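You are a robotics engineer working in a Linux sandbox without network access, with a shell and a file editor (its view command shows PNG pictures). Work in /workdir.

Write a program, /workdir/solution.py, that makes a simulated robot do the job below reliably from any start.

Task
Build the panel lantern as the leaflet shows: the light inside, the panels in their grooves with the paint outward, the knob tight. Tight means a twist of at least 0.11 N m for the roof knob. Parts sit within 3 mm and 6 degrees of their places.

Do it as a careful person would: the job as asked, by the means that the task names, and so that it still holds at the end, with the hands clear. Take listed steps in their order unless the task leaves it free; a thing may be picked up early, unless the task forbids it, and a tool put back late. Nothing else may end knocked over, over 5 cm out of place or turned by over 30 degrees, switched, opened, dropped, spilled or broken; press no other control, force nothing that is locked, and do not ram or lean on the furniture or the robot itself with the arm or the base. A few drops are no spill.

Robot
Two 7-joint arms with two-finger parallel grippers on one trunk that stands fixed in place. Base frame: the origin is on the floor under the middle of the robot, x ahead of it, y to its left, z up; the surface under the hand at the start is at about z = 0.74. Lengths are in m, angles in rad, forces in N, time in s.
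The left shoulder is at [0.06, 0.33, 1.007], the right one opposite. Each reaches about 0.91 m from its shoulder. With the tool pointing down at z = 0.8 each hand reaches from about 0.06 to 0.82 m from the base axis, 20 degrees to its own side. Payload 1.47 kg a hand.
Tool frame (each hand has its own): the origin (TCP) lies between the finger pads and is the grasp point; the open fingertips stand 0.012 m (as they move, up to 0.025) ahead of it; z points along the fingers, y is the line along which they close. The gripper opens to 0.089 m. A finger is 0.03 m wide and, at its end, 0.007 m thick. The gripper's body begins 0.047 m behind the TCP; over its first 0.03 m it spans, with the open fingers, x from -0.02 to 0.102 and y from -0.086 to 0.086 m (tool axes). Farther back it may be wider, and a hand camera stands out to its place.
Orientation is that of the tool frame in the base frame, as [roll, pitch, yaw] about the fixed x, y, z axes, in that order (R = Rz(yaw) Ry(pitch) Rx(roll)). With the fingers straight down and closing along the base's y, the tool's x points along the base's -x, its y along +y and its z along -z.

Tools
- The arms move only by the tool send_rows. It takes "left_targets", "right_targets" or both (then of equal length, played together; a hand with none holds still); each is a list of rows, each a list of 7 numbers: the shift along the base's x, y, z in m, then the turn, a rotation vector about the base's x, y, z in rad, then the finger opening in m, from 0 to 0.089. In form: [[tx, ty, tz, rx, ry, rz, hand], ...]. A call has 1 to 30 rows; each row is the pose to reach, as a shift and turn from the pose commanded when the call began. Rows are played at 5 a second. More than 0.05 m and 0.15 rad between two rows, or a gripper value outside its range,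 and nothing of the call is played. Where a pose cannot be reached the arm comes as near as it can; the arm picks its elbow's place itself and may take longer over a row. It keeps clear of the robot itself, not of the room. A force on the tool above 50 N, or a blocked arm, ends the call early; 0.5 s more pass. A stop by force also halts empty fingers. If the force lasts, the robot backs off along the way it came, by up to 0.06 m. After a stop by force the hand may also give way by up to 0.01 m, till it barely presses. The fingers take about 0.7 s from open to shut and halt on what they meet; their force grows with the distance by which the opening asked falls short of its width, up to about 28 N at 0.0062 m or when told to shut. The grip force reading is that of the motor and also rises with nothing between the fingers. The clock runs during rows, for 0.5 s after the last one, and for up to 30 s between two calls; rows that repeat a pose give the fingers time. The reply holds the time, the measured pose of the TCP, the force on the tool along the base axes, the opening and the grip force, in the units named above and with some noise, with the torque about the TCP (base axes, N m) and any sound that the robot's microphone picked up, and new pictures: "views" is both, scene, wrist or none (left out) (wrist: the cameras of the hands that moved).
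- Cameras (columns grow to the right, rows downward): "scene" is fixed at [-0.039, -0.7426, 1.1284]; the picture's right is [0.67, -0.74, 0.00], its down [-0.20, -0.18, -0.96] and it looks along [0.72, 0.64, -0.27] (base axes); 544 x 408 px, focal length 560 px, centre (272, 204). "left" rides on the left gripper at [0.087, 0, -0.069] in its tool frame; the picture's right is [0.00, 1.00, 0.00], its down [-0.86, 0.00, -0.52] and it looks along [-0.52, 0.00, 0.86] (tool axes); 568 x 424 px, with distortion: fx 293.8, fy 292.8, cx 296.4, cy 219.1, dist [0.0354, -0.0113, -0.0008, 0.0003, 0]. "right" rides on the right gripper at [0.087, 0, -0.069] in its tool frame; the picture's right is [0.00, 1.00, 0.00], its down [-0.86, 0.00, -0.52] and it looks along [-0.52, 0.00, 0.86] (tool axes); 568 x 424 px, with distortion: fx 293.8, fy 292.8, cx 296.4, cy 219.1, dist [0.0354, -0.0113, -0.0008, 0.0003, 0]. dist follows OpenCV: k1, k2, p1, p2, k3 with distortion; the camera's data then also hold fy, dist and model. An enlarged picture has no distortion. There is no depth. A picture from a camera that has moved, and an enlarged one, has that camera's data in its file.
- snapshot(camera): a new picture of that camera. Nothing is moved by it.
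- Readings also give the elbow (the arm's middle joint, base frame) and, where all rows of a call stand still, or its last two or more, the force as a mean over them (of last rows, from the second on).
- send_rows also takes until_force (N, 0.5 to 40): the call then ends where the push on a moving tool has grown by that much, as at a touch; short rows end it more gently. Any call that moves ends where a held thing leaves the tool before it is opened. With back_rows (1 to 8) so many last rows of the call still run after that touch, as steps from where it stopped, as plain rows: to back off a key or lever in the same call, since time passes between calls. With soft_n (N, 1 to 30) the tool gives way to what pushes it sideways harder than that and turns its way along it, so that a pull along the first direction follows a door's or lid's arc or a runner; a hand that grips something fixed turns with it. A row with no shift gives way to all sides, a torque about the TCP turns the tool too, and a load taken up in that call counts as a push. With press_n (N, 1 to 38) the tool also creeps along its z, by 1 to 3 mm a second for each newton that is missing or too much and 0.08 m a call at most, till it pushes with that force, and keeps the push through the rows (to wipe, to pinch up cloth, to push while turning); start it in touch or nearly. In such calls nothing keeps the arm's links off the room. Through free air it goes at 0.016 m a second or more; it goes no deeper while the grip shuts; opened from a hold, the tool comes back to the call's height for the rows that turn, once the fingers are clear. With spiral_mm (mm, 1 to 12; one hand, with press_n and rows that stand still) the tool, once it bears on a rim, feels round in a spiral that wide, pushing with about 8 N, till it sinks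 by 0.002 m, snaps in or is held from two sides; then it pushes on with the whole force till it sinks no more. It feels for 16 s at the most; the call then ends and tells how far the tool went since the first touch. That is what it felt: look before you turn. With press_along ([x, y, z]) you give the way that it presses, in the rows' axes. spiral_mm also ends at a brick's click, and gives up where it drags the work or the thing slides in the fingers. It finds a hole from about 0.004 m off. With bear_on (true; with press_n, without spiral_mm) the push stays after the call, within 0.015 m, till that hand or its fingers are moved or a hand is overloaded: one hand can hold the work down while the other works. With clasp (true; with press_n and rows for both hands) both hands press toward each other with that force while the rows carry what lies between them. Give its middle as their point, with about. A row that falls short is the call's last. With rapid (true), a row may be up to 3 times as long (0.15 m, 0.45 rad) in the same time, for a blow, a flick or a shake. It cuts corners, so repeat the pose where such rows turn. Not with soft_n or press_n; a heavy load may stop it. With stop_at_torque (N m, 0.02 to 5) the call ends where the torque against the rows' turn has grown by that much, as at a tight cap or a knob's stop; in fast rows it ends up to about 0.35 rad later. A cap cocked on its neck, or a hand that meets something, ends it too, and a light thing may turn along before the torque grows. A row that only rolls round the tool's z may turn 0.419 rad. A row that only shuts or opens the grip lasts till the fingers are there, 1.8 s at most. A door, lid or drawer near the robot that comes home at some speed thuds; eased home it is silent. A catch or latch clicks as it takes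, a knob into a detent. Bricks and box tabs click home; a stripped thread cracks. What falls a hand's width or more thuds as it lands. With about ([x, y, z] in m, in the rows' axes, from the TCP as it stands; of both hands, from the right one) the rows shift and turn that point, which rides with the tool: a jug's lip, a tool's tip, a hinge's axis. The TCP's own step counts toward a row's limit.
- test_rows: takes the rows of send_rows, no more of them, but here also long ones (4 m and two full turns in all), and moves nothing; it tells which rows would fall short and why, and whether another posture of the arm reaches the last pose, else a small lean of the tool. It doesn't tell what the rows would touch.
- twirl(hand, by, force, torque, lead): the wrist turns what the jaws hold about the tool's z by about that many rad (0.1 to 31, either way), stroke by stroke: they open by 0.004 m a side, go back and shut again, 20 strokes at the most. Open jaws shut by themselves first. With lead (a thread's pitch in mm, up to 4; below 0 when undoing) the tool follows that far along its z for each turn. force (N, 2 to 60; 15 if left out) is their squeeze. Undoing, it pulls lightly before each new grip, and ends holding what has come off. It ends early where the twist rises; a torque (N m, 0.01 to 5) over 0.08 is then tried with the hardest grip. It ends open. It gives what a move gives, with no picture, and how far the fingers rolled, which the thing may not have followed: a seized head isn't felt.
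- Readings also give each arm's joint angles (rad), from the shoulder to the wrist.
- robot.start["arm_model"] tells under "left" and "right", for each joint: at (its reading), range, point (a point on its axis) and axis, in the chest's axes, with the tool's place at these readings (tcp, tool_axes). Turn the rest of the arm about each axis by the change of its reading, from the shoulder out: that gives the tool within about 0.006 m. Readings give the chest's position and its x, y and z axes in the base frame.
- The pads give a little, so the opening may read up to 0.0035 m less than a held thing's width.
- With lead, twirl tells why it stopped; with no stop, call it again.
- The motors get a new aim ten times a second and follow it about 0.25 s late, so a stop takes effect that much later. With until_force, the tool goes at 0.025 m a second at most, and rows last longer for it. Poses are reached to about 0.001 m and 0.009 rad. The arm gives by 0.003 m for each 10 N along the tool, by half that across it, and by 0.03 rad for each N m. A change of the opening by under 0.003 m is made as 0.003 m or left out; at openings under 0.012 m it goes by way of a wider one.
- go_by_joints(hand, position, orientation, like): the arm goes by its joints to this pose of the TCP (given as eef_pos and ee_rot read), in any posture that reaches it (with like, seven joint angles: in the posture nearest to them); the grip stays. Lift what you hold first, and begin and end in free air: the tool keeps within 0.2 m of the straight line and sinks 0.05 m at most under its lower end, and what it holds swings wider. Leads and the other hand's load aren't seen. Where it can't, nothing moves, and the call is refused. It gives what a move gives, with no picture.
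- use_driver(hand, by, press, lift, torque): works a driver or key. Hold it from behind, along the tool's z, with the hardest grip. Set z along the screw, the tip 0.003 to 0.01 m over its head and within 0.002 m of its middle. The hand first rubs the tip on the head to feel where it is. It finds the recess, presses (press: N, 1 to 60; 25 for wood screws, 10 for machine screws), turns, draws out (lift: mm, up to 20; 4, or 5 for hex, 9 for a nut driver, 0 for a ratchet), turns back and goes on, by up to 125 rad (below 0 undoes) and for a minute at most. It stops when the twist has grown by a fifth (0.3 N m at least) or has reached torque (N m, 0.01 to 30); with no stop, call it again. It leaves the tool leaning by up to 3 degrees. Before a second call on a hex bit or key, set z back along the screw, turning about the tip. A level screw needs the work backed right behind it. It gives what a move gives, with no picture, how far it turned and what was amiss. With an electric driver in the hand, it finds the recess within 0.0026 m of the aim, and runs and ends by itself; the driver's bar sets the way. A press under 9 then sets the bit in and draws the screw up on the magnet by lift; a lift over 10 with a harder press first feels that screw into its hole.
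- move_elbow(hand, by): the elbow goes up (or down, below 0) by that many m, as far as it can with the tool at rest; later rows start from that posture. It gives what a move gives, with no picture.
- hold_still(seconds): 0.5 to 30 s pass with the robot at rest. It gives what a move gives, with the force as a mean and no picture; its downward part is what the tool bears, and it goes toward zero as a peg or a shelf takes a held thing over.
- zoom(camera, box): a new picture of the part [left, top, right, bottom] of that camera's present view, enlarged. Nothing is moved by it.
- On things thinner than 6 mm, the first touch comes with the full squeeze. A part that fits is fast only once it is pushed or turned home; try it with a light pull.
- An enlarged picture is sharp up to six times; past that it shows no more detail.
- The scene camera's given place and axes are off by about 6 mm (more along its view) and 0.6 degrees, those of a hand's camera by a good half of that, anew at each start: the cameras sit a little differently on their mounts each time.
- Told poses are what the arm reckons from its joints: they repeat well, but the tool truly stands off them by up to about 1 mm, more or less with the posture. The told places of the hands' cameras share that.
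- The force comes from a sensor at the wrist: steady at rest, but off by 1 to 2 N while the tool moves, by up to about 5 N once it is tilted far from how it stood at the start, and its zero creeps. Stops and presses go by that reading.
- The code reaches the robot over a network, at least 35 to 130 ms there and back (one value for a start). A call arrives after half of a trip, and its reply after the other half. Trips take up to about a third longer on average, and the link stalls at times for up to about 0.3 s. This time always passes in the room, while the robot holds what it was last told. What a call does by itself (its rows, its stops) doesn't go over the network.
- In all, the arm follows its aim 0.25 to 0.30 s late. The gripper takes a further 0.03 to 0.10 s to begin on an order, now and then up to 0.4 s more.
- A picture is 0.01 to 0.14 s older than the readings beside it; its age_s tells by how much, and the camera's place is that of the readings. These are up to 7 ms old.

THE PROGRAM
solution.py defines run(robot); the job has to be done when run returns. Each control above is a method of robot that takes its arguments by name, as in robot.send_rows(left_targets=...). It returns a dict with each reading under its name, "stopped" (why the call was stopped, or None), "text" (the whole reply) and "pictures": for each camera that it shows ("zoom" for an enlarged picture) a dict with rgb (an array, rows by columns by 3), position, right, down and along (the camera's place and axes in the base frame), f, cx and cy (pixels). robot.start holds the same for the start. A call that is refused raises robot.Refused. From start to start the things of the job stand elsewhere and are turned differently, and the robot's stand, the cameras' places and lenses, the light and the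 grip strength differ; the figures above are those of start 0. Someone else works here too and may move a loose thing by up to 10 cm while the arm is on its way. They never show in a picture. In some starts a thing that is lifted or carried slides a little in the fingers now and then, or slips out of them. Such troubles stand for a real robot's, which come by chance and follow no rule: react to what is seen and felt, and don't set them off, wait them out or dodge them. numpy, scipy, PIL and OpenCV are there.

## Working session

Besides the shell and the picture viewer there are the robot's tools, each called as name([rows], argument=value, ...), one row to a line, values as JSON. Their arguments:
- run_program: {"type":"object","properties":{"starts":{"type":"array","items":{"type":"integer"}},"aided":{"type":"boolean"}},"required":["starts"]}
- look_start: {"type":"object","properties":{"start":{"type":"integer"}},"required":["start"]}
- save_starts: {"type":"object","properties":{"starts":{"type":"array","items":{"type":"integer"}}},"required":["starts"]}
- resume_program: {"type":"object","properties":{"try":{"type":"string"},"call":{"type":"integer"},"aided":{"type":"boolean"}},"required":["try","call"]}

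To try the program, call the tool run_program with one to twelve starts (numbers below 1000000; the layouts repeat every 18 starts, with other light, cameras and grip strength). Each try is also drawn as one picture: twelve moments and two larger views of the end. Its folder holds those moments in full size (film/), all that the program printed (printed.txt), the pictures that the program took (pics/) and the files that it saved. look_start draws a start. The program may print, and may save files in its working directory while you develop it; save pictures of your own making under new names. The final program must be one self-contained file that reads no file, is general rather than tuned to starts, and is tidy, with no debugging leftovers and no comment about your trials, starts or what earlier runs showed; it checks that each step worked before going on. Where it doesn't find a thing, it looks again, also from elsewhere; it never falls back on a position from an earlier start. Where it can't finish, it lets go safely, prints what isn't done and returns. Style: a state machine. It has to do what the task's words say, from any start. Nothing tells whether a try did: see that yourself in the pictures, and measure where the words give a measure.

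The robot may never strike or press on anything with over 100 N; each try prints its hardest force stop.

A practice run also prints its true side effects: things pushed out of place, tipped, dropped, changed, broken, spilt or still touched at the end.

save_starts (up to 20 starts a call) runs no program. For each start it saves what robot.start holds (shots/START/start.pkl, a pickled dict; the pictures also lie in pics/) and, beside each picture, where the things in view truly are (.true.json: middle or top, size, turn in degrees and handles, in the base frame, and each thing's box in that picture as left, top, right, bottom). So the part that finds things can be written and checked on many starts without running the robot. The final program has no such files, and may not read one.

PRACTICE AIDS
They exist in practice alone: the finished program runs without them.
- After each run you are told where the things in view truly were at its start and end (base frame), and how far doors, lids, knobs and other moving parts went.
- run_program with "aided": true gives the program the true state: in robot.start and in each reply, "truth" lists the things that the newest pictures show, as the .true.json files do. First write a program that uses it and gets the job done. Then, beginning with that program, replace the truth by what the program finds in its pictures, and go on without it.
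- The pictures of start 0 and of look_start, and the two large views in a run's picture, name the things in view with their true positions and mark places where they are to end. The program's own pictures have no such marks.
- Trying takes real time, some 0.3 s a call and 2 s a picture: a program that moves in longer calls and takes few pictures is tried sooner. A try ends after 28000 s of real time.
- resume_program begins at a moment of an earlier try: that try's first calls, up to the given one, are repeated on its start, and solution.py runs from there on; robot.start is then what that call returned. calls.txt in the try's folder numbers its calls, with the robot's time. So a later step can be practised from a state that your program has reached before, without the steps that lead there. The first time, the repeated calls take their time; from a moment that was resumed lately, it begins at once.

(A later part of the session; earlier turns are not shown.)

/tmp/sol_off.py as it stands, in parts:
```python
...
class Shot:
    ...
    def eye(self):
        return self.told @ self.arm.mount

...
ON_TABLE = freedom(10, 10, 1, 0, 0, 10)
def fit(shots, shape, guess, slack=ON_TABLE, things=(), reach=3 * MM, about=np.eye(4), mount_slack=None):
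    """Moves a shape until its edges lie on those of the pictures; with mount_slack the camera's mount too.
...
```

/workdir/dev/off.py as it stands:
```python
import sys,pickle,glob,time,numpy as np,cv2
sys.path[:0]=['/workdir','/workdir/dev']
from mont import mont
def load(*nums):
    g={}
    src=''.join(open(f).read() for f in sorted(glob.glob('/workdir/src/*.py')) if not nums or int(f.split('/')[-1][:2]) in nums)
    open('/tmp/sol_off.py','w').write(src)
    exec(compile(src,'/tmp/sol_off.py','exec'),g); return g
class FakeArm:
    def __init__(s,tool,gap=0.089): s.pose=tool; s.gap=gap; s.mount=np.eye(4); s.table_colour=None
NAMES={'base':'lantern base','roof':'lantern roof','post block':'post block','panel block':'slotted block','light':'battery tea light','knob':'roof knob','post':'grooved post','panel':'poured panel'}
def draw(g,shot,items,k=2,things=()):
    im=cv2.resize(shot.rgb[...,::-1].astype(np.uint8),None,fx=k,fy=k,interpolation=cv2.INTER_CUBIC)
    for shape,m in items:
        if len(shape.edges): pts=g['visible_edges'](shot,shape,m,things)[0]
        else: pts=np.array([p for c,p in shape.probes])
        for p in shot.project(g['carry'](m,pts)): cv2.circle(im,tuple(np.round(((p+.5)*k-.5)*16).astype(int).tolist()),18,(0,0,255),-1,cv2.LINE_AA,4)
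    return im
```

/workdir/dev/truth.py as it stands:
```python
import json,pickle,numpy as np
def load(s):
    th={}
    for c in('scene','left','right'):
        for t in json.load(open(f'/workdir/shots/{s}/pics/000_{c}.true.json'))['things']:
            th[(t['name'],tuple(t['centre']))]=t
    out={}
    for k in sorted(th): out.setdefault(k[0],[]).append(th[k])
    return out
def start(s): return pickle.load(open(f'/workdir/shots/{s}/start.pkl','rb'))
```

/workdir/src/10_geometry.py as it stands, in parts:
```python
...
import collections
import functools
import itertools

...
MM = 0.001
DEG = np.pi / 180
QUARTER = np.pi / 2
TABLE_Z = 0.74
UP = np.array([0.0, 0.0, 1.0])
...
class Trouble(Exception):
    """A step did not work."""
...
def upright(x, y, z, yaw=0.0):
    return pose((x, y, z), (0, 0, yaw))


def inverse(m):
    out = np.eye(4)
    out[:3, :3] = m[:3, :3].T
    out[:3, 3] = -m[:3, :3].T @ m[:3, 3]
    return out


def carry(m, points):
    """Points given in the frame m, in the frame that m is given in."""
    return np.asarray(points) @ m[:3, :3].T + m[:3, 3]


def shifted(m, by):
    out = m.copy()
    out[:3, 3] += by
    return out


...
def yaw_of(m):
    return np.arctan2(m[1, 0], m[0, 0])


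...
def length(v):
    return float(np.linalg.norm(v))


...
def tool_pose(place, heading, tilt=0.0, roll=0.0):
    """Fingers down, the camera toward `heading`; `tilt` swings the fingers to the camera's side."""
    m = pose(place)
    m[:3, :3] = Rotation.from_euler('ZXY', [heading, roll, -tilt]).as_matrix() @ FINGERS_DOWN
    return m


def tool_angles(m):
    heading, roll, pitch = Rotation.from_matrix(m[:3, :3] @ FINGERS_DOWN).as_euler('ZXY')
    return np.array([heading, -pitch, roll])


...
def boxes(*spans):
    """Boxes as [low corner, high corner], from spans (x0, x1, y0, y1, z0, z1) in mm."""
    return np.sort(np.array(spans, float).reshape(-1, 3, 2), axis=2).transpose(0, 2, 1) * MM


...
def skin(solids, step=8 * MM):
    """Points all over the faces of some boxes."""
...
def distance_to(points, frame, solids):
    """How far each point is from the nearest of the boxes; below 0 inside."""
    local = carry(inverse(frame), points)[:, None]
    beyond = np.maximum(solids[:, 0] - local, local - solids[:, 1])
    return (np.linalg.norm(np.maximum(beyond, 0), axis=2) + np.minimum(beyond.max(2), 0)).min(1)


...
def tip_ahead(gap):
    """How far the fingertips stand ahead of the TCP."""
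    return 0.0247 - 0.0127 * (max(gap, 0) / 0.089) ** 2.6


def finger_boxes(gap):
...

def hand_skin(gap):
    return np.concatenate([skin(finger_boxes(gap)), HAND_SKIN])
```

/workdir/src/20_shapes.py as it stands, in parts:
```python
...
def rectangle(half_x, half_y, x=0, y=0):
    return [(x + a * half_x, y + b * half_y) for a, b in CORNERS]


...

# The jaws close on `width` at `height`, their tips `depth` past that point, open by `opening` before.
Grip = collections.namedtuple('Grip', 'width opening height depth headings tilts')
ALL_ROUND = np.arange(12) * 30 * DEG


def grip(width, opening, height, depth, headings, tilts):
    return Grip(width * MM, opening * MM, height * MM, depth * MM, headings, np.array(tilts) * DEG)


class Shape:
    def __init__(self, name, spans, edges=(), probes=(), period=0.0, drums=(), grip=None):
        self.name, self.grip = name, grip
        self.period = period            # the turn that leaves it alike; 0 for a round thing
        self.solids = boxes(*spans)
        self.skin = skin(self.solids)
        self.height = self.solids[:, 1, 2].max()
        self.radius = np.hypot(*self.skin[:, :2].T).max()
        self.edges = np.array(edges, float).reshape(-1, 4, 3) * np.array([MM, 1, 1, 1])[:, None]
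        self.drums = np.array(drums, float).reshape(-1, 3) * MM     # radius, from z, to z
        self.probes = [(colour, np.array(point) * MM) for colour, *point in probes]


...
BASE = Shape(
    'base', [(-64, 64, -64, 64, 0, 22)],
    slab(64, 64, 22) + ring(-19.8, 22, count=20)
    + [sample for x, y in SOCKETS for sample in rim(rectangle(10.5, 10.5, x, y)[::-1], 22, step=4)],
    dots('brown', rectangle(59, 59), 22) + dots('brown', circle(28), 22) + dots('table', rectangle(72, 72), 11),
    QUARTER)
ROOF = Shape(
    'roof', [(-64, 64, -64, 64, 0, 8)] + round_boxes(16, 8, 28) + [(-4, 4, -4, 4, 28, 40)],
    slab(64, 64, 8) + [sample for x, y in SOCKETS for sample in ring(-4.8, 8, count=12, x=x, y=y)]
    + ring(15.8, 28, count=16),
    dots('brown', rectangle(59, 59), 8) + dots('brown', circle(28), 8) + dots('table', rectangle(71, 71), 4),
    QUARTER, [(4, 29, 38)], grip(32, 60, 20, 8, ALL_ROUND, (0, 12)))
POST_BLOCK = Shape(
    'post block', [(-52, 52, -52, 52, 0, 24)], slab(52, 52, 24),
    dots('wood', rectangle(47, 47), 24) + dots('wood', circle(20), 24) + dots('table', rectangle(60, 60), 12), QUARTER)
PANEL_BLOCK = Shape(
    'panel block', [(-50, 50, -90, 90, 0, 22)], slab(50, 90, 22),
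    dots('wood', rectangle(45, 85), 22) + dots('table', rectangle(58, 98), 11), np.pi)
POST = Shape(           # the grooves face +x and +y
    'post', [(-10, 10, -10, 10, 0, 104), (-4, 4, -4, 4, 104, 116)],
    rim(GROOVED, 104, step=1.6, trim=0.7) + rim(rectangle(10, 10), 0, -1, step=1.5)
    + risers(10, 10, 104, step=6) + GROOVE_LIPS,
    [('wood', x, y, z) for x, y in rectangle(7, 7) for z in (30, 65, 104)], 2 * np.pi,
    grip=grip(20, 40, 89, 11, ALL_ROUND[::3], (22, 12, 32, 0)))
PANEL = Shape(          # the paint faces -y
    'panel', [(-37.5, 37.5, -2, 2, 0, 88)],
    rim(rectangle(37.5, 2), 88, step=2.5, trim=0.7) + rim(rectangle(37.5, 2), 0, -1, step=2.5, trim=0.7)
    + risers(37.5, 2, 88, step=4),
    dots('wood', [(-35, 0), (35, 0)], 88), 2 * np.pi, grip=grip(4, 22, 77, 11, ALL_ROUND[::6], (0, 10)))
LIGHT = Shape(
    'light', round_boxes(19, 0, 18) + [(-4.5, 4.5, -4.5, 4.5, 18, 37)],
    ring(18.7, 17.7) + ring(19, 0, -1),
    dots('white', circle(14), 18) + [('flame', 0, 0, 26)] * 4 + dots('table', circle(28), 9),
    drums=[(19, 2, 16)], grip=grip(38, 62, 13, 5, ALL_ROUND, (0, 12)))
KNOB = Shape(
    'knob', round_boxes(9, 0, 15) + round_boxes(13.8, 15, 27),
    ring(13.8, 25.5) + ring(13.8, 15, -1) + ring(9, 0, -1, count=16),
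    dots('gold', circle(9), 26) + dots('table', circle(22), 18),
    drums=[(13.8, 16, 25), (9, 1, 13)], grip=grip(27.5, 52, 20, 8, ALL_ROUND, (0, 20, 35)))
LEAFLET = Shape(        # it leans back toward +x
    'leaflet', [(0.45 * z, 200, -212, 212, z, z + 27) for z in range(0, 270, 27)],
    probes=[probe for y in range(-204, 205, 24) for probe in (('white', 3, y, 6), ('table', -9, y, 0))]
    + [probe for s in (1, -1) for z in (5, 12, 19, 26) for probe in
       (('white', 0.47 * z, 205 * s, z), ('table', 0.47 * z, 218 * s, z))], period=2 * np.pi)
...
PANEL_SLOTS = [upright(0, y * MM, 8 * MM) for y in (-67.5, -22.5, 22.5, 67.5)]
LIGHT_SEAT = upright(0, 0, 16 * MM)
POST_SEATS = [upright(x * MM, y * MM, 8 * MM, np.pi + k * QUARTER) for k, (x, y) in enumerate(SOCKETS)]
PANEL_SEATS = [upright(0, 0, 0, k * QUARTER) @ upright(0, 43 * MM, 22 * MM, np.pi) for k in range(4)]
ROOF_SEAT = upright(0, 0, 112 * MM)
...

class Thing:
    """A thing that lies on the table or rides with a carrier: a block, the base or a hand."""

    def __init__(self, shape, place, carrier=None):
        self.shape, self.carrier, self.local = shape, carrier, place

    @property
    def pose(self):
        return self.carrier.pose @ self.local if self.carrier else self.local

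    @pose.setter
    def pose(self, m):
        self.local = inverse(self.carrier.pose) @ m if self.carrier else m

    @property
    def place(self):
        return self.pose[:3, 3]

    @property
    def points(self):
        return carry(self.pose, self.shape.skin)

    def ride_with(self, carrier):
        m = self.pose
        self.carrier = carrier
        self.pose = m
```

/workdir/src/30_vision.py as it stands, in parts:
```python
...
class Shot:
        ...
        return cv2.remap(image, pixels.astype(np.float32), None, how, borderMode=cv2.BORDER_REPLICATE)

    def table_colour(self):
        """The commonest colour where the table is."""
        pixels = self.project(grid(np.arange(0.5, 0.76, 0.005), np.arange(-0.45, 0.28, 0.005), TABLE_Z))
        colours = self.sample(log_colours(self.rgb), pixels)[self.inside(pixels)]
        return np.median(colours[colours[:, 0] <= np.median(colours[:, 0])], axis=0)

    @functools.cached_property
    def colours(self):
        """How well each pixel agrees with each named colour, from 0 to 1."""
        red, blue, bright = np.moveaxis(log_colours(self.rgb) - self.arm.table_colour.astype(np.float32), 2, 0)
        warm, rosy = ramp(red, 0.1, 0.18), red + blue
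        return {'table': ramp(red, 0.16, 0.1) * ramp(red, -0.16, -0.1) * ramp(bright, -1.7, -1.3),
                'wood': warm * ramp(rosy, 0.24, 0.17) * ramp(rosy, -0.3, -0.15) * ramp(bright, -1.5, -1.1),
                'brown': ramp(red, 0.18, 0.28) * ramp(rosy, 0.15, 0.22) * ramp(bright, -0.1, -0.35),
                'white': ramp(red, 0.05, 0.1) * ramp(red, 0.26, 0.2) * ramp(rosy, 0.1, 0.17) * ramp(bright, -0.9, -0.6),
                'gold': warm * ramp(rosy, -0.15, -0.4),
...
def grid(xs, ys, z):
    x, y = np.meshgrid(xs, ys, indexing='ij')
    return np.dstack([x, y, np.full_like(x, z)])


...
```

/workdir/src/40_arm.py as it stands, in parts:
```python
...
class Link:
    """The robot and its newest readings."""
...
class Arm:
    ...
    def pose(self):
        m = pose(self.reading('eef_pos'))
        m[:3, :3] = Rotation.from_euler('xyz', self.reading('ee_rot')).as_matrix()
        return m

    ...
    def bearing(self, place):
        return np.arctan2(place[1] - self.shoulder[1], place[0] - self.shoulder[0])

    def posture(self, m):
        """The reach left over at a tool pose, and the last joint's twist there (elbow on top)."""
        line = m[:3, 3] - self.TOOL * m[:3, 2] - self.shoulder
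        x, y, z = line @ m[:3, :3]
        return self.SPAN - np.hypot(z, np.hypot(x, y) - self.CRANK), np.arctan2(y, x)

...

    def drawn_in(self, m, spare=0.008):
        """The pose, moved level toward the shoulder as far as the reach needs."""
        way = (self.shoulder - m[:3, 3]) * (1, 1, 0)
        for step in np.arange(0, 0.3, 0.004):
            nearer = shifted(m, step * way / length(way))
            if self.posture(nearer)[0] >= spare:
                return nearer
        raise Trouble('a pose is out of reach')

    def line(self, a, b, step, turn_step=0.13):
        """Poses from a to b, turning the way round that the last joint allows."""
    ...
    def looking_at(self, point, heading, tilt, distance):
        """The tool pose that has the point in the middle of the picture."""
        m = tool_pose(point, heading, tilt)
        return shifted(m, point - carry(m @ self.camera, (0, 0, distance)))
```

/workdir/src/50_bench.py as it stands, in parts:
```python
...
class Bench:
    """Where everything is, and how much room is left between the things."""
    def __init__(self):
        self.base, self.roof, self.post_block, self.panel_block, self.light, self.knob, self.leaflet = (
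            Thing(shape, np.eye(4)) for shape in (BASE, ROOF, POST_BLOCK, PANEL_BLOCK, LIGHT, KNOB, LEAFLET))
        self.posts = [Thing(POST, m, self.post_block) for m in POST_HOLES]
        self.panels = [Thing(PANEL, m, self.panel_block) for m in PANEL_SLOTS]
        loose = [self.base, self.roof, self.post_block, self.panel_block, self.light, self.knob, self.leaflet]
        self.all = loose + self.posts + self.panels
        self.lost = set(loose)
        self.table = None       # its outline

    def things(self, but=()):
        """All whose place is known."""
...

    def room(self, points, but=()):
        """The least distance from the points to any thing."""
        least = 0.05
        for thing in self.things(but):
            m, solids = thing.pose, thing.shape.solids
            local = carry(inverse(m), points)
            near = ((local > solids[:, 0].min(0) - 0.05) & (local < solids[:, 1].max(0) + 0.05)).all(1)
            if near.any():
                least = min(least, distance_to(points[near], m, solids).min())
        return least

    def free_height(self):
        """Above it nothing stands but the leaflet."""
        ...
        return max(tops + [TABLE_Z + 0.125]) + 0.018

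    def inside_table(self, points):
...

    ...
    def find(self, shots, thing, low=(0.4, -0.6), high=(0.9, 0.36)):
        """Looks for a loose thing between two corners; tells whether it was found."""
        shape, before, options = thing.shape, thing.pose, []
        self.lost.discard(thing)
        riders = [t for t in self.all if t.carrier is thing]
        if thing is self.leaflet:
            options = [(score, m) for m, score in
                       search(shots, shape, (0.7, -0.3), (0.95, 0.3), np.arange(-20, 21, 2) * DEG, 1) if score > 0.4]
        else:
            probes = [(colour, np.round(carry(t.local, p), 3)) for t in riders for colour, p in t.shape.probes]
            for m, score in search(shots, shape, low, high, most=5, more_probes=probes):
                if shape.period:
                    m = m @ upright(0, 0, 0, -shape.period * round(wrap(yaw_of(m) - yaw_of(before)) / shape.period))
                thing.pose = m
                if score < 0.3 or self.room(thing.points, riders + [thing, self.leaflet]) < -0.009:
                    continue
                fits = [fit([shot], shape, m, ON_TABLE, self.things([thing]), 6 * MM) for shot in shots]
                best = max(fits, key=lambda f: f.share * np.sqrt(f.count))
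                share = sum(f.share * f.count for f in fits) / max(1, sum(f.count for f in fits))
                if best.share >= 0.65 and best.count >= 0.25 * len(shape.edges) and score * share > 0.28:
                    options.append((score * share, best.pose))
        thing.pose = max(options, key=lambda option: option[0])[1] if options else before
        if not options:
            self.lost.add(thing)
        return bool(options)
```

```bash
cd /workdir && python3 - <<'EOF'
p='src/50_bench.py'; s=open(p).read()
s=s.replace('''        self.base, self.roof, self.post_block, self.panel_block, self.light, self.knob, self.leaflet = (
            Thing(shape, np.eye(4)) for shape in (BASE, ROOF, POST_BLOCK, PANEL_BLOCK, LIGHT, KNOB, LEAFLET))
''','''        loose = [Thing(shape, np.eye(4)) for shape in (BASE, ROOF, PANEL_BLOCK, POST_BLOCK, LIGHT, KNOB, LEAFLET)]
        self.base, self.roof, self.panel_block, self.post_block, self.light, self.knob, self.leaflet = loose
''').replace('''        loose = [self.base, self.roof, self.post_block, self.panel_block, self.light, self.knob, self.leaflet]
''','')
s=s.replace('''                fits = [fit([shot], shape, m, ON_TABLE, self.things([thing]), 6 * MM) for shot in shots]
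                best = max(fits, key=lambda f: f.share * np.sqrt(f.count))
                share = sum(f.share * f.count for f in fits) / max(1, sum(f.count for f in fits))
                if best.share >= 0.65 and best.count >= 0.25 * len(shape.edges) and score * share > 0.28:
                    options.append((score * share, best.pose))
''','''                for reach in (3 * MM, 7 * MM):
                    result = fit(shots, shape, m, ON_TABLE, self.things([thing]), reach)
                    if result.share >= 0.6 and result.count >= 0.25 * len(shape.edges) and score * result.share > 0.3:
                        options.append((score * result.share, result.pose))
''')
open(p,'w').write(s)
p='src/20_shapes.py'; s=open(p).read()
s=s.replace('''# The jaws close on `width` at `height`, their tips `depth` past that point, open by `opening` before.
Grip = collections.namedtuple('Grip', 'width opening height depth headings tilts')
ALL_ROUND = np.arange(12) * 30 * DEG


def grip(width, opening, height, depth, headings, tilts):
    return Grip(width * MM, opening * MM, height * MM, depth * MM, headings, np.array(tilts) * DEG)


class Shape:
    def __init__(self, name, spans, edges=(), probes=(), period=0.0, drums=(), grip=None):
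        self.name, self.grip = name, grip
''','''class Shape:
    def __init__(self, name, spans, edges=(), probes=(), period=0.0, drums=()):
        self.name = name
''')
import re
s=s.replace(", grip(32, 60, 20, 8, ALL_ROUND, (0, 12)))",")").replace(",\n    grip=grip(20, 40, 89, 11, ALL_ROUND[::3], (22, 12, 32, 0)))",")").replace(", grip=grip(4, 22, 77, 11, ALL_ROUND[::6], (0, 10)))",")").replace(", grip=grip(38, 62, 13, 5, ALL_ROUND, (0, 12)))",")").replace(", grip=grip(27.5, 52, 20, 8, ALL_ROUND, (0, 20, 35)))",")")
s=s.replace('''

class Thing:''','''
# How far a part travels inside what takes it.
ENTRY = {LIGHT: 6 * MM, POST: 14 * MM, PANEL: 90 * MM, ROOF: 12 * MM, KNOB: 0.0}

Grasp = collections.namedtuple('Grasp', 'tool pads width opening cost')


def grasps(width, opening, height, depth, headings, tilts):
    """Ways to shut the jaws on a part at `height`, their tips `depth` past it; the first tilt is the best."""
    out = []
    for heading, (rank, tilt) in itertools.product(headings, enumerate(tilts)):
        tool = tool_pose((0, 0, height * MM), heading * DEG, tilt * DEG)
        tool = shifted(tool, tool[:3, 2] * (depth * MM - tip_ahead(width * MM)))
        out.append(Grasp(tool, upright(0, 0, height * MM, heading * DEG), width * MM, opening * MM, 0.25 * rank))
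    return out


ROUND, SQUARE = range(0, 360, 30), range(0, 360, 90)
FOR_BUILDING = {LIGHT: grasps(38, 62, 14, 5, ROUND, [0]),
                POST: grasps(20, 40, 89, 11, SQUARE, [20, 10, 30, 0]),
                PANEL: grasps(4, 22, 77, 11, [0, 180], [0]),
                ROOF: grasps(32, 60, 20, 8, ROUND, [0]),
                KNOB: grasps(27.5, 52, 20, 8, ROUND, [0])}
FOR_MOVING = {LIGHT: grasps(38, 62, 14, 5, ROUND, [0, 15, 30]),
              POST: grasps(20, 40, 89, 11, SQUARE, [20, 0, 40]),
              PANEL: grasps(75, 89, 74, 8, [90, 270], [20, 35, 5]),
              ROOF: grasps(32, 60, 21, 6, ROUND, [0, 15]),
              KNOB: grasps(27.5, 52, 20, 8, ROUND, [0, 15, 30])}


class Thing:''')
open(p,'w').write(s)
EOF
cat > src/60_plan.py <<'EOF'

# ---------------------------------------------------------------- planning

class Move:
    """A part on its way to a seat: a pose in the frame of `host`, or on the table if that is None."""

    def __init__(self, part, arm, grasp, host, seat, entry):
        self.part, self.arm, self.grasp, self.host, self.seat, self.entry = part, arm, grasp, host, seat, entry
        self.hold = inverse(grasp.tool)     # the part in the tool frame
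        self.tries = 0
        self.goal = None                    # the tool's pose once the part is seated

    @property
    def target(self):
        return self.host.pose @ self.seat if self.host else self.seat


class Planner:
    def __init__(self, bench, arms):
        self.bench, self.arms = bench, arms

    def roomy(self, arm, m, body):
        """The pose, drawn toward the shoulder until it is in reach and the body is clear of the leaflet."""
        m, leaflet = arm.drawn_in(m), self.bench.leaflet
        while leaflet not in self.bench.lost and distance_to(
                carry(m, body[::3]), leaflet.pose, leaflet.shape.solids).min() < 0.012:
            m = shifted(m, 0.006 * arm.inward(m))
        return m

    def way_up(self, arm, m, body):
        """Poses that lead from m up until the body (points in the tool frame) is above all things."""
        rise = self.bench.free_height() - carry(m, body)[:, 2].min()
        if rise <= 0:
            return []
        return [arm.drawn_in(shifted(m, UP * h), 0.003) for h in np.linspace(0, rise, int(rise / 0.03) + 2)[1:]]

    def route(self, arm, goal, body):
        """Poses from where the hand is to the goal: up, across above all things, and down."""
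        up, down = self.way_up(arm, arm.aim, body), self.way_up(arm, goal, body)
        across = arm.line(([arm.aim] + up)[-1], ([goal] + down)[-1], 0.035)
        return up + [self.roomy(arm, m, body) for m in across[:-1]] + down[::-1] + [goal]

    def vantage(self, arm, point, turn=0.0, tilt=30 * DEG, distance=0.22):
        """A pose above all things from which the camera sees the point."""
        m, body = arm.looking_at(point, arm.bearing(point) + turn, tilt, distance), hand_skin(arm.opening)
        return self.roomy(arm, shifted(m, UP * max(0, self.bench.free_height() - carry(m, body)[:, 2].min())), body)

    @staticmethod
    def strain(arm, m, rise):
        """How awkward it is for the arm to work between a pose and `rise` above it."""
        (low, twist), (high, _) = arm.posture(m), arm.posture(shifted(m, UP * rise))
        if min(low, high) < 0.004 or abs(twist) > arm.MOST_TWIST or m[2, 2] > -0.5:
            return np.inf
        return 0.06 * twist ** 2 + 15 * max(0, 0.03 - min(low, high))

    def is_clear(self, arm, part, grasp, m, entry):
        """Whether hand and part have room at a tool pose and on the way up from it."""
        hand = np.concatenate([hand_skin(grasp.opening), skin(finger_boxes(grasp.width))])
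        load = carry(inverse(grasp.tool), part.shape.skin)
        if carry(m, hand)[:, 2].min() < TABLE_Z + 0.5 * MM:
            return False
        for tool in [m] + self.way_up(arm, m, np.concatenate([hand, load])):
            if self.bench.room(carry(tool, hand), [part]) < 2 * MM:
                return False
            if tool[2, 3] - m[2, 3] > entry + 3 * MM and self.bench.room(carry(tool, load), [part]) < 2 * MM:
                return False
        return True

    def best_move(self, part, choices, host, seats, entry):
        """The easiest way to take the part to one of the seats, or None."""
        options, turns = [], np.arange(0, 2 * np.pi - 0.01, part.shape.period or 30 * DEG)
        for arm, grasp in itertools.product(self.arms, choices):
            pick = self.strain(arm, part.pose @ grasp.tool, 0.025) + grasp.cost
            if pick == np.inf:
                continue
            for (rank, seat), turn in itertools.product(enumerate(seats), turns):
                move = Move(part, arm, grasp, host, seat @ upright(0, 0, 0, turn), entry)
                cost = pick + self.strain(arm, move.target @ grasp.tool, entry + 0.012) + 0.1 * rank
                if cost < np.inf:
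                    options.append((cost, move))
        can_pick = functools.cache(lambda arm, k: self.is_clear(
            arm, part, choices[k], part.pose @ choices[k].tool, 0.016))
        for _, move in sorted(options, key=lambda option: option[0]):
            index = next(k for k, grasp in enumerate(choices) if grasp is move.grasp)
            if can_pick(move.arm, index) and self.is_clear(move.arm, part, move.grasp, move.target @ move.grasp.tool, entry):
                return move
        return None

    def move_aside(self, part, keep_off=()):
        """A move that leaves the part upright where it is easy to take, away from the points to keep off."""
        bench = self.bench
        if part.shape is PANEL:
            taken = [t.local[:3, 3] for t in bench.panels if t.carrier is bench.panel_block]
            slots = [m for m in PANEL_SLOTS if all(length(m[:3, 3] - place) > 0.02 for place in taken)]
            slots.sort(key=lambda m: length((bench.panel_block.pose @ m)[:2, 3]))
            seats = [m @ upright(0, 0, 0, turn) for m in slots[:2] for turn in (0, np.pi)]
            return self.best_move(part, FOR_MOVING[PANEL], bench.panel_block, seats, 14 * MM)
        spots = []
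        for place in grid(np.arange(0.42, 0.72, 0.02), np.arange(-0.5, 0.34, 0.02), TABLE_Z).reshape(-1, 3):
            room = min([bench.room(place[None] + 0.01 * UP, [part], 0.2)] + [length((p - place)[:2]) for p in keep_off])
            near = min(length((place - arm.shoulder)[:2]) for arm in self.arms) < 0.63
            if near and room > part.shape.radius + 0.03 and bench.inside_table(place[None]) > part.shape.radius + 0.025:
                spots.append((length(place - part.place) + 4 * max(0, part.shape.radius + 0.06 - room), place))
        seats = [upright(*place, turn) for _, place in sorted(spots, key=lambda spot: spot[0])[:5]
                 for turn in (np.arange(4) * QUARTER if part.shape is POST else [0])]
        return self.best_move(part, FOR_MOVING[part.shape], None, seats, 0.0)

    def base_spare(self, m):
        """The reach left over for building on a base at this pose."""
        panel_arm = min(self.arms, key=lambda arm: length(self.bench.panel_block.place - arm.shoulder))
        top = m[2, 3] + 0.215
        spares = [arm.posture(tool_pose((*m[:2, 3], top - 0.02), 0))[0] for arm in self.arms]
        return min(spares + [panel_arm.posture(tool_pose((*(m @ seat)[:2, 3], top), 0))[0] for seat in PANEL_SEATS])

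    def base_path(self):
        """The shortest way to slide the base to where both arms can build on it, as places 1 cm apart."""
        bench, step = self.bench, 0.005
        base, small = bench.base, [bench.light, bench.knob]
        movable = [t for t in bench.all if t is base or t.carrier is base or t in small]
        outline = carry(base.pose, skin(boxes((-64, 64, -64, 64, 10, 10)), 10 * MM))
        corners = carry(base.pose, np.array([(*c, 0) for c in rectangle(64, 64)]) * MM)
        queue, done = [(0.0, [(0, 0)])], set()
        while queue:
            cost, path = heapq.heappop(queue)
            if path[-1] in done or cost > 0.4:
                continue
            done.add(path[-1])
            by = np.array([*path[-1], 0]) * step
            room = bench.room(outline + by, movable)
            if len(path) > 1 and (room < 0.002 or bench.inside_table(corners + by) < 0.003):
                continue
            if room > 0.012 and self.base_spare(shifted(base.pose, by)) > 0.016:
                return [base.place + np.array([*cell, 0]) * step for cell in path]
            for i, j in itertools.product((-1, 0, 1), repeat=2):
                further = step * np.hypot(i, j) * (1 + 150 * max(0, 0.014 - room))
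                heapq.heappush(queue, (cost + further, path + [(path[-1][0] + i, path[-1][1] + j)]))
        raise Trouble('there is no room to bring the base within reach')
EOF
python3 - <<'EOF'
p='/workdir/src/50_bench.py'; s=open(p).read()
s=s.replace('''    def room(self, points, but=()):
        """The least distance from the points to any thing."""
        least = 0.05
''','''    def room(self, points, but=(), most=0.03):
        """The least distance from the points to any thing, up to `most`."""
        least = most
''').replace("solids[:, 0].min(0) - 0.05) & (local < solids[:, 1].max(0) + 0.05)","solids[:, 0].min(0) - most) & (local < solids[:, 1].max(0) + most)")
open(p,'w').write(s)
p='/workdir/src/40_arm.py'; s=open(p).read()
s=s.replace('''        way = (self.shoulder - m[:3, 3]) * (1, 1, 0)
        for step in np.arange(0, 0.3, 0.004):
            nearer = shifted(m, step * way / length(way))
''','''        for step in np.arange(0, 0.3, 0.004):
            nearer = shifted(m, step * self.inward(m))
''').replace('''    def drawn_in(self''','''    def inward(self, m):
        way = (self.shoulder - m[:3, 3]) * (1, 1, 0)
        return way / length(way)

    def drawn_in(self''')
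open(p,'w').write(s)
p='/workdir/src/10_geometry.py'; s=open(p).read()
s=s.replace("import functools\n","import enum\nimport functools\nimport heapq\n").replace("def hand_skin(gap):","@functools.cache\ndef hand_skin(gap):")
open(p,'w').write(s)
EOF
python3 --version; cd dev; cat > t4.py <<'EOF'
from off import *
import truth
g=load(10,20,30,40,50,60); globals().update(g)
class R: pass
FRONT={}
def world(s):
    r=R(); r.start=truth.start(s); link=Link(r); arms=[Arm(link,'left'),Arm(link,'right')]
    T=truth.load(s); B=Bench()
    for th in B.all[:6]:
        t=T.get(NAMES[th.shape.name])
        if not t: continue
        t=t[0]; th.pose=upright(*t['centre'][:2],TABLE_Z,np.radians(t['yaw'])); B.lost.discard(th)
    if B.post_block in B.lost:
        P=np.array([t['centre'] for t in T['grooved post']]); B.post_block.pose=upright(*P.mean(0)[:2],TABLE_Z,np.radians(T['grooved post'][0]['yaw'])); B.lost.discard(B.post_block)
    for p,t in zip(B.posts,T['grooved post']): p.pose=upright(*t['centre'][:2],.748,np.radians(t['yaw']))
    big=max(t.points[:,0].max() for t in B.things() if abs(t.place[1])<0.3 and t is not B.knob)
    B.leaflet.pose=upright(max(0.78,big+0.015),-0.02,TABLE_Z); B.lost.discard(B.leaflet)
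    front=min(0.46,min(t.points[:,0].min() for t in B.things())-0.01)
    B.table=np.array([[[front,-.66]],[[.86,-.66]],[[.86,.3]],[[front,.3]]],np.float32)
    return B,arms,Planner(B,arms)
def show(m): 
    if m is None: return 'NONE'
    a=tool_angles(m.part.pose@m.grasp.tool); b=tool_angles(m.target@m.grasp.tool)
    return '%s%.0f>%.0f/%.0f'%(m.arm.side[0],*np.degrees([a[0],b[0],a[1]]))
def do(m): m.part.carrier=m.host; m.part.local=m.seat
if __name__=='__main__':
  for s in range(18):
    B,arms,P=world(s); t0=time.time(); o='%d '%s
    if P.base_spare(B.base.pose)<0.006:
        try:
            path=P.base_path(); o+='drag %s '%np.round((path[-1]-path[0])[:2]*1000)
            for th in (B.light,B.knob):
                if min(distance_to(th.points,upright(*p,yaw_of(B.base.pose)),BASE.solids).min() for p in path)<0.012:
                    m=P.move_aside(th,[c for p in path[::2] for c in carry(upright(*p,yaw_of(B.base.pose)),BASE.skin[::40])]); o+='aside %s %s '%(th.shape.name,show(m))
                    if m: do(m)
            B.base.pose=upright(*path[-1],yaw_of(B.base.pose))
        except Trouble as e: o+='NO PATH '
    steps=[([B.light],B.base,LIGHT_SEAT)]+[(B.posts,B.base,x) for x in POST_SEATS]+[(B.panels,B.base,x) for x in PANEL_SEATS]+[([B.roof],B.base,ROOF_SEAT),([B.knob],B.roof,upright(0,0,.028))]
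    for parts,host,seat in steps:
        parts=[p for p in parts if p.carrier is not host]
        part=min(parts,key=lambda p:min(length(p.place-a.shoulder) for a in arms))
        m=P.best_move(part,FOR_BUILDING[part.shape],host,[seat],ENTRY[part.shape])
        if m is None:
            m=P.move_aside(part); o+='[%s %s] '%(part.shape.name,show(m))
            if m: do(m); m=P.best_move(part,FOR_BUILDING[part.shape],host,[seat],ENTRY[part.shape])
        o+=show(m)+' '
        part.carrier=host; part.local=seat
    print(o,'%.0fs'%(time.time()-t0),flush=True)
EOF
python3 t4.py
```

```text
Python 3.13.15
0 drag [-105.   25.] aside knob r16>30/-0 l-21>-32/-0 r98>-2/20 r-82>88/20 r8>-2/20 r98>-2/20 [panel NONE] NONE [panel l9>9/20] NONE [panel l9>9/20] NONE [panel l9>9/20] NONE r-4>58/-0 r-0>28/-0  5s
1 drag [-75.  50.] l16>-24/-0 r96>6/20 r-84>96/20 r6>6/20 r6>-84/20 [panel NONE] NONE [panel r7>7/5] NONE [panel r7>7/20] NONE [panel r7>7/20] NONE r23>36/-0 r-13>36/-0  4s
2 drag [-55.   5.] l2>-36/-0 r-1>24/20 r89>24/20 r-1>114/20 r-1>24/20 [panel NONE] NONE [panel l-4>-4/20] NONE [panel l-4>-4/20] NONE [panel l-4>-4/20] NONE r-2>24/-0 r-8>24/-0  2s
3 l-4>-39/-0 r90>-9/20 r-90>81/20 r-0>-9/20 r90>-9/20 [panel NONE] NONE [panel l-12>-12/20] NONE [panel l-12>-12/20] NONE [panel l-12>-12/20] NONE r16>21/-0 r14>21/-0  2s
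4 drag [-95.  65.] aside light l-25>-30/-0 l-30>-40/-0 r-87>110/20 r3>110/20 r3>-70/20 r-87>110/20 [panel NONE] NONE [panel l-13>-13/20] NONE [panel l-13>-13/20] NONE [panel l-13>-13/20] NONE r3>20/-0 l-43>-40/-0  6s
5 drag [-10.  10.] [light l-12>-30/30] r30>39/-0 r7>-51/20 r-83>129/20 r7>39/20 r7>-51/20 [panel NONE] NONE [panel l-7>-7/20] NONE [panel l-7>-7/20] NONE [panel l-7>-7/20] NONE r-2>9/-0 r18>39/-0  3s
6 drag [-15.  15.] l-42>-39/-0 r-19>-9/20 r71>-9/20 r-19>81/20 r-19>-9/20 [panel NONE] NONE [panel r18>18/20] NONE [panel r18>18/20] NONE [panel l18>18/20] NONE r2>21/-0 r32>21/-0  2s
7 drag [-70.  20.] aside light l-25>-30/-0 l-30>-19/-0 r-0>101/20 r-0>11/20 r90>-79/20 r-0>101/20 [panel NONE] NONE [panel l-28>-28/20] NONE [panel l-28>-28/20] NONE [panel l-28>-28/20] NONE r-18>41/-0 r24>41/-0  5s
8 drag [-60.  60.] l-47>-35/-0 r-86>115/20 r4>115/20 r4>-65/20 r-86>115/20 [panel NONE] NONE [panel l-30>-30/20] NONE [panel l-30>-30/20] NONE [panel l-30>-30/20] NONE r1>55/-0 [knob r-2>0/15] r0>25/-0  4s
9 drag [-15.  -5.] l1>-18/-0 r11>102/20 r11>12/20 r-79>102/20 r11>102/20 [panel NONE] NONE [panel NONE] NONE [panel NONE] NONE [panel NONE] NONE r3>12/-0 r2>42/-0  0s
10 drag [-50.  30.] l-27>-19/-0 r5>-19/20 r95>-19/20 r5>71/20 r5>-19/20 [panel NONE] NONE [panel l-8>-8/20] NONE [panel l-8>-8/20] NONE [panel l-8>-8/20] NONE r-14>41/-0 r-5>41/-0  2s
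11 l28>-19/-0 r2>11/20 r92>11/20 r2>101/20 r2>11/20 [panel NONE] NONE [panel l-4>-4/20] NONE [panel l-4>-4/20] NONE [panel l-4>-4/20] NONE r5>11/-0 r15>41/-0  2s
12 drag [-60.  40.] aside light l-22>-30/-0 l-30>-22/-0 r-3>8/20 r87>8/20 r-3>98/20 r-3>8/20 [panel NONE] NONE [panel l-27>-27/20] NONE [panel l-27>-27/20] NONE [panel l-27>-27/20] NONE r-3>38/-0 r-6>38/-0  4s
13 drag [-20. 130.] l-12>-50/-0 r99>-20/20 r-81>70/20 r9>-20/20 r9>-110/20 [panel NONE] NONE [panel l-32>-32/20] NONE [panel l-32>-32/20] NONE [panel l-32>-32/20] NONE r-23>40/-0 r8>40/-0  4s
14 r43>23/-0 r-98>83/20 r-8>83/20 r82>-7/20 r-8>173/20 [panel NONE] NONE [panel l-16>-16/20] NONE [panel l-16>-16/20] NONE [panel l-16>-16/20] NONE r31>23/-0 r11>23/-0  2s
15 drag [-30.  25.] l4>-40/-0 r3>80/20 r3>-10/20 r-87>80/20 r3>80/20 [panel NONE] NONE [panel l3>3/20] NONE [panel l3>3/20] NONE [panel l3>3/20] NONE r-19>20/-0 r-2>20/-0  3s
16 r56>28/-0 r-1>-2/20 l-1>-92/20 r-1>88/20 r-1>-2/20 [panel NONE] NONE [panel l3>3/20] NONE [panel l3>3/20] NONE [panel l3>3/20] NONE r-20>28/-0 r11>28/-0  2s
17 drag [-80.  10.] l-47>-39/-0 r64>-39/20 r-26>141/20 r64>51/20 r64>-39/20 [panel NONE] NONE [panel r18>18/20] NONE [panel r18>18/20] NONE [panel l18>18/20] NONE r13>21/-0 r4>21/-0  3s
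```

```bash
cd /workdir && sed -i 's/> entry + 3 \* MM and/> entry + 0.014 and/' src/60_plan.py && cd dev && python3 t4.py | sed 's/\/-0//g; s/[rl]-\?[0-9]*>-\?[0-9]*\/20 //g'
```

```text
0 drag [-105.   25.] aside knob r16>30 l-21>-32 l-81>-2 r99>-92 l99>-2 l-81>-92 r-4>58 r-0>28  4s
1 drag [-75.  50.] l16>-24 r97>6 l-83>-84 l-83>6 l97>-84 r23>36 r-13>36  3s
2 drag [-55.   5.] l2>-36 r86>-66 l86>24 l-94>-66 l-94>24 r-2>24 r-8>24  1s
3 l-4>-39 l-102>-9 l78>-99 l78>-9 l-102>-99 r16>21 r14>21  1s
4 drag [-95.  65.] aside light l-25>-30 l-30>-40 l77>-70 l77>20 l-103>-70 [panel l-13>-13/20] l-103>20 r3>20 l-43>-40  5s
5 drag [-10.  10.] [light l-12>-30/30] r30>39 l83>39 l-97>-51 l-97>39 l83>-51 r-2>9 r18>39  2s
6 drag [-15.  15.] l-42>-39 r-72>81 l108>-9 l-72>-99 l-72>-9 r2>21 r32>21  1s
7 drag [-70.  20.] aside light l-25>-30 l-30>-19 l62>11 l-118>-79 l-118>11 l62>-79 r-18>41 r24>41  5s
8 drag [-60.  60.] l-47>-35 l-120>-65 l-120>25 l60>-65 l60>25 r1>55 [knob r-2>0/15] r0>25  3s
9 drag [-15.  -5.] l1>-18 [panel NONE] NONE [panel NONE] NONE [panel NONE] NONE [panel NONE] NONE r3>12 r2>42  1s
10 drag [-50.  30.] l-27>-19 l82>-109 l82>-19 l-98>-109 l-98>-19 r-14>41 r-5>41  2s
11 l28>-19 l86>-79 r86>11 l-94>-79 l-94>11 r5>11 r15>41  1s
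12 drag [-60.  40.] aside light l-22>-30 l-30>-22 l63>-82 l63>8 l-117>-82 [panel l-27>-27/20] l-117>8 r-3>38 r-6>38  4s
13 drag [-20. 130.] l-12>-50 l58>-20 l-122>-110 l-122>-20 [panel l-32>-32/20] l58>-110 r-23>40 r8>40  2s
14 r43>23 l-106>-97 l-106>-7 l74>-97 l74>-7 r31>23 r11>23  1s
15 drag [-30.  25.] l4>-40 r93>-10 r93>80 l-87>-10 l93>-100 r-19>20 r-2>20  1s
16 r56>28 l93>-92 l93>-2 l-87>-92 l-87>-2 r-20>28 r11>28  1s
17 drag [-80.  10.] l-47>-39 l-72>-39 l-72>51 l108>-39 l-72>-129 r13>21 r4>21  2s
```

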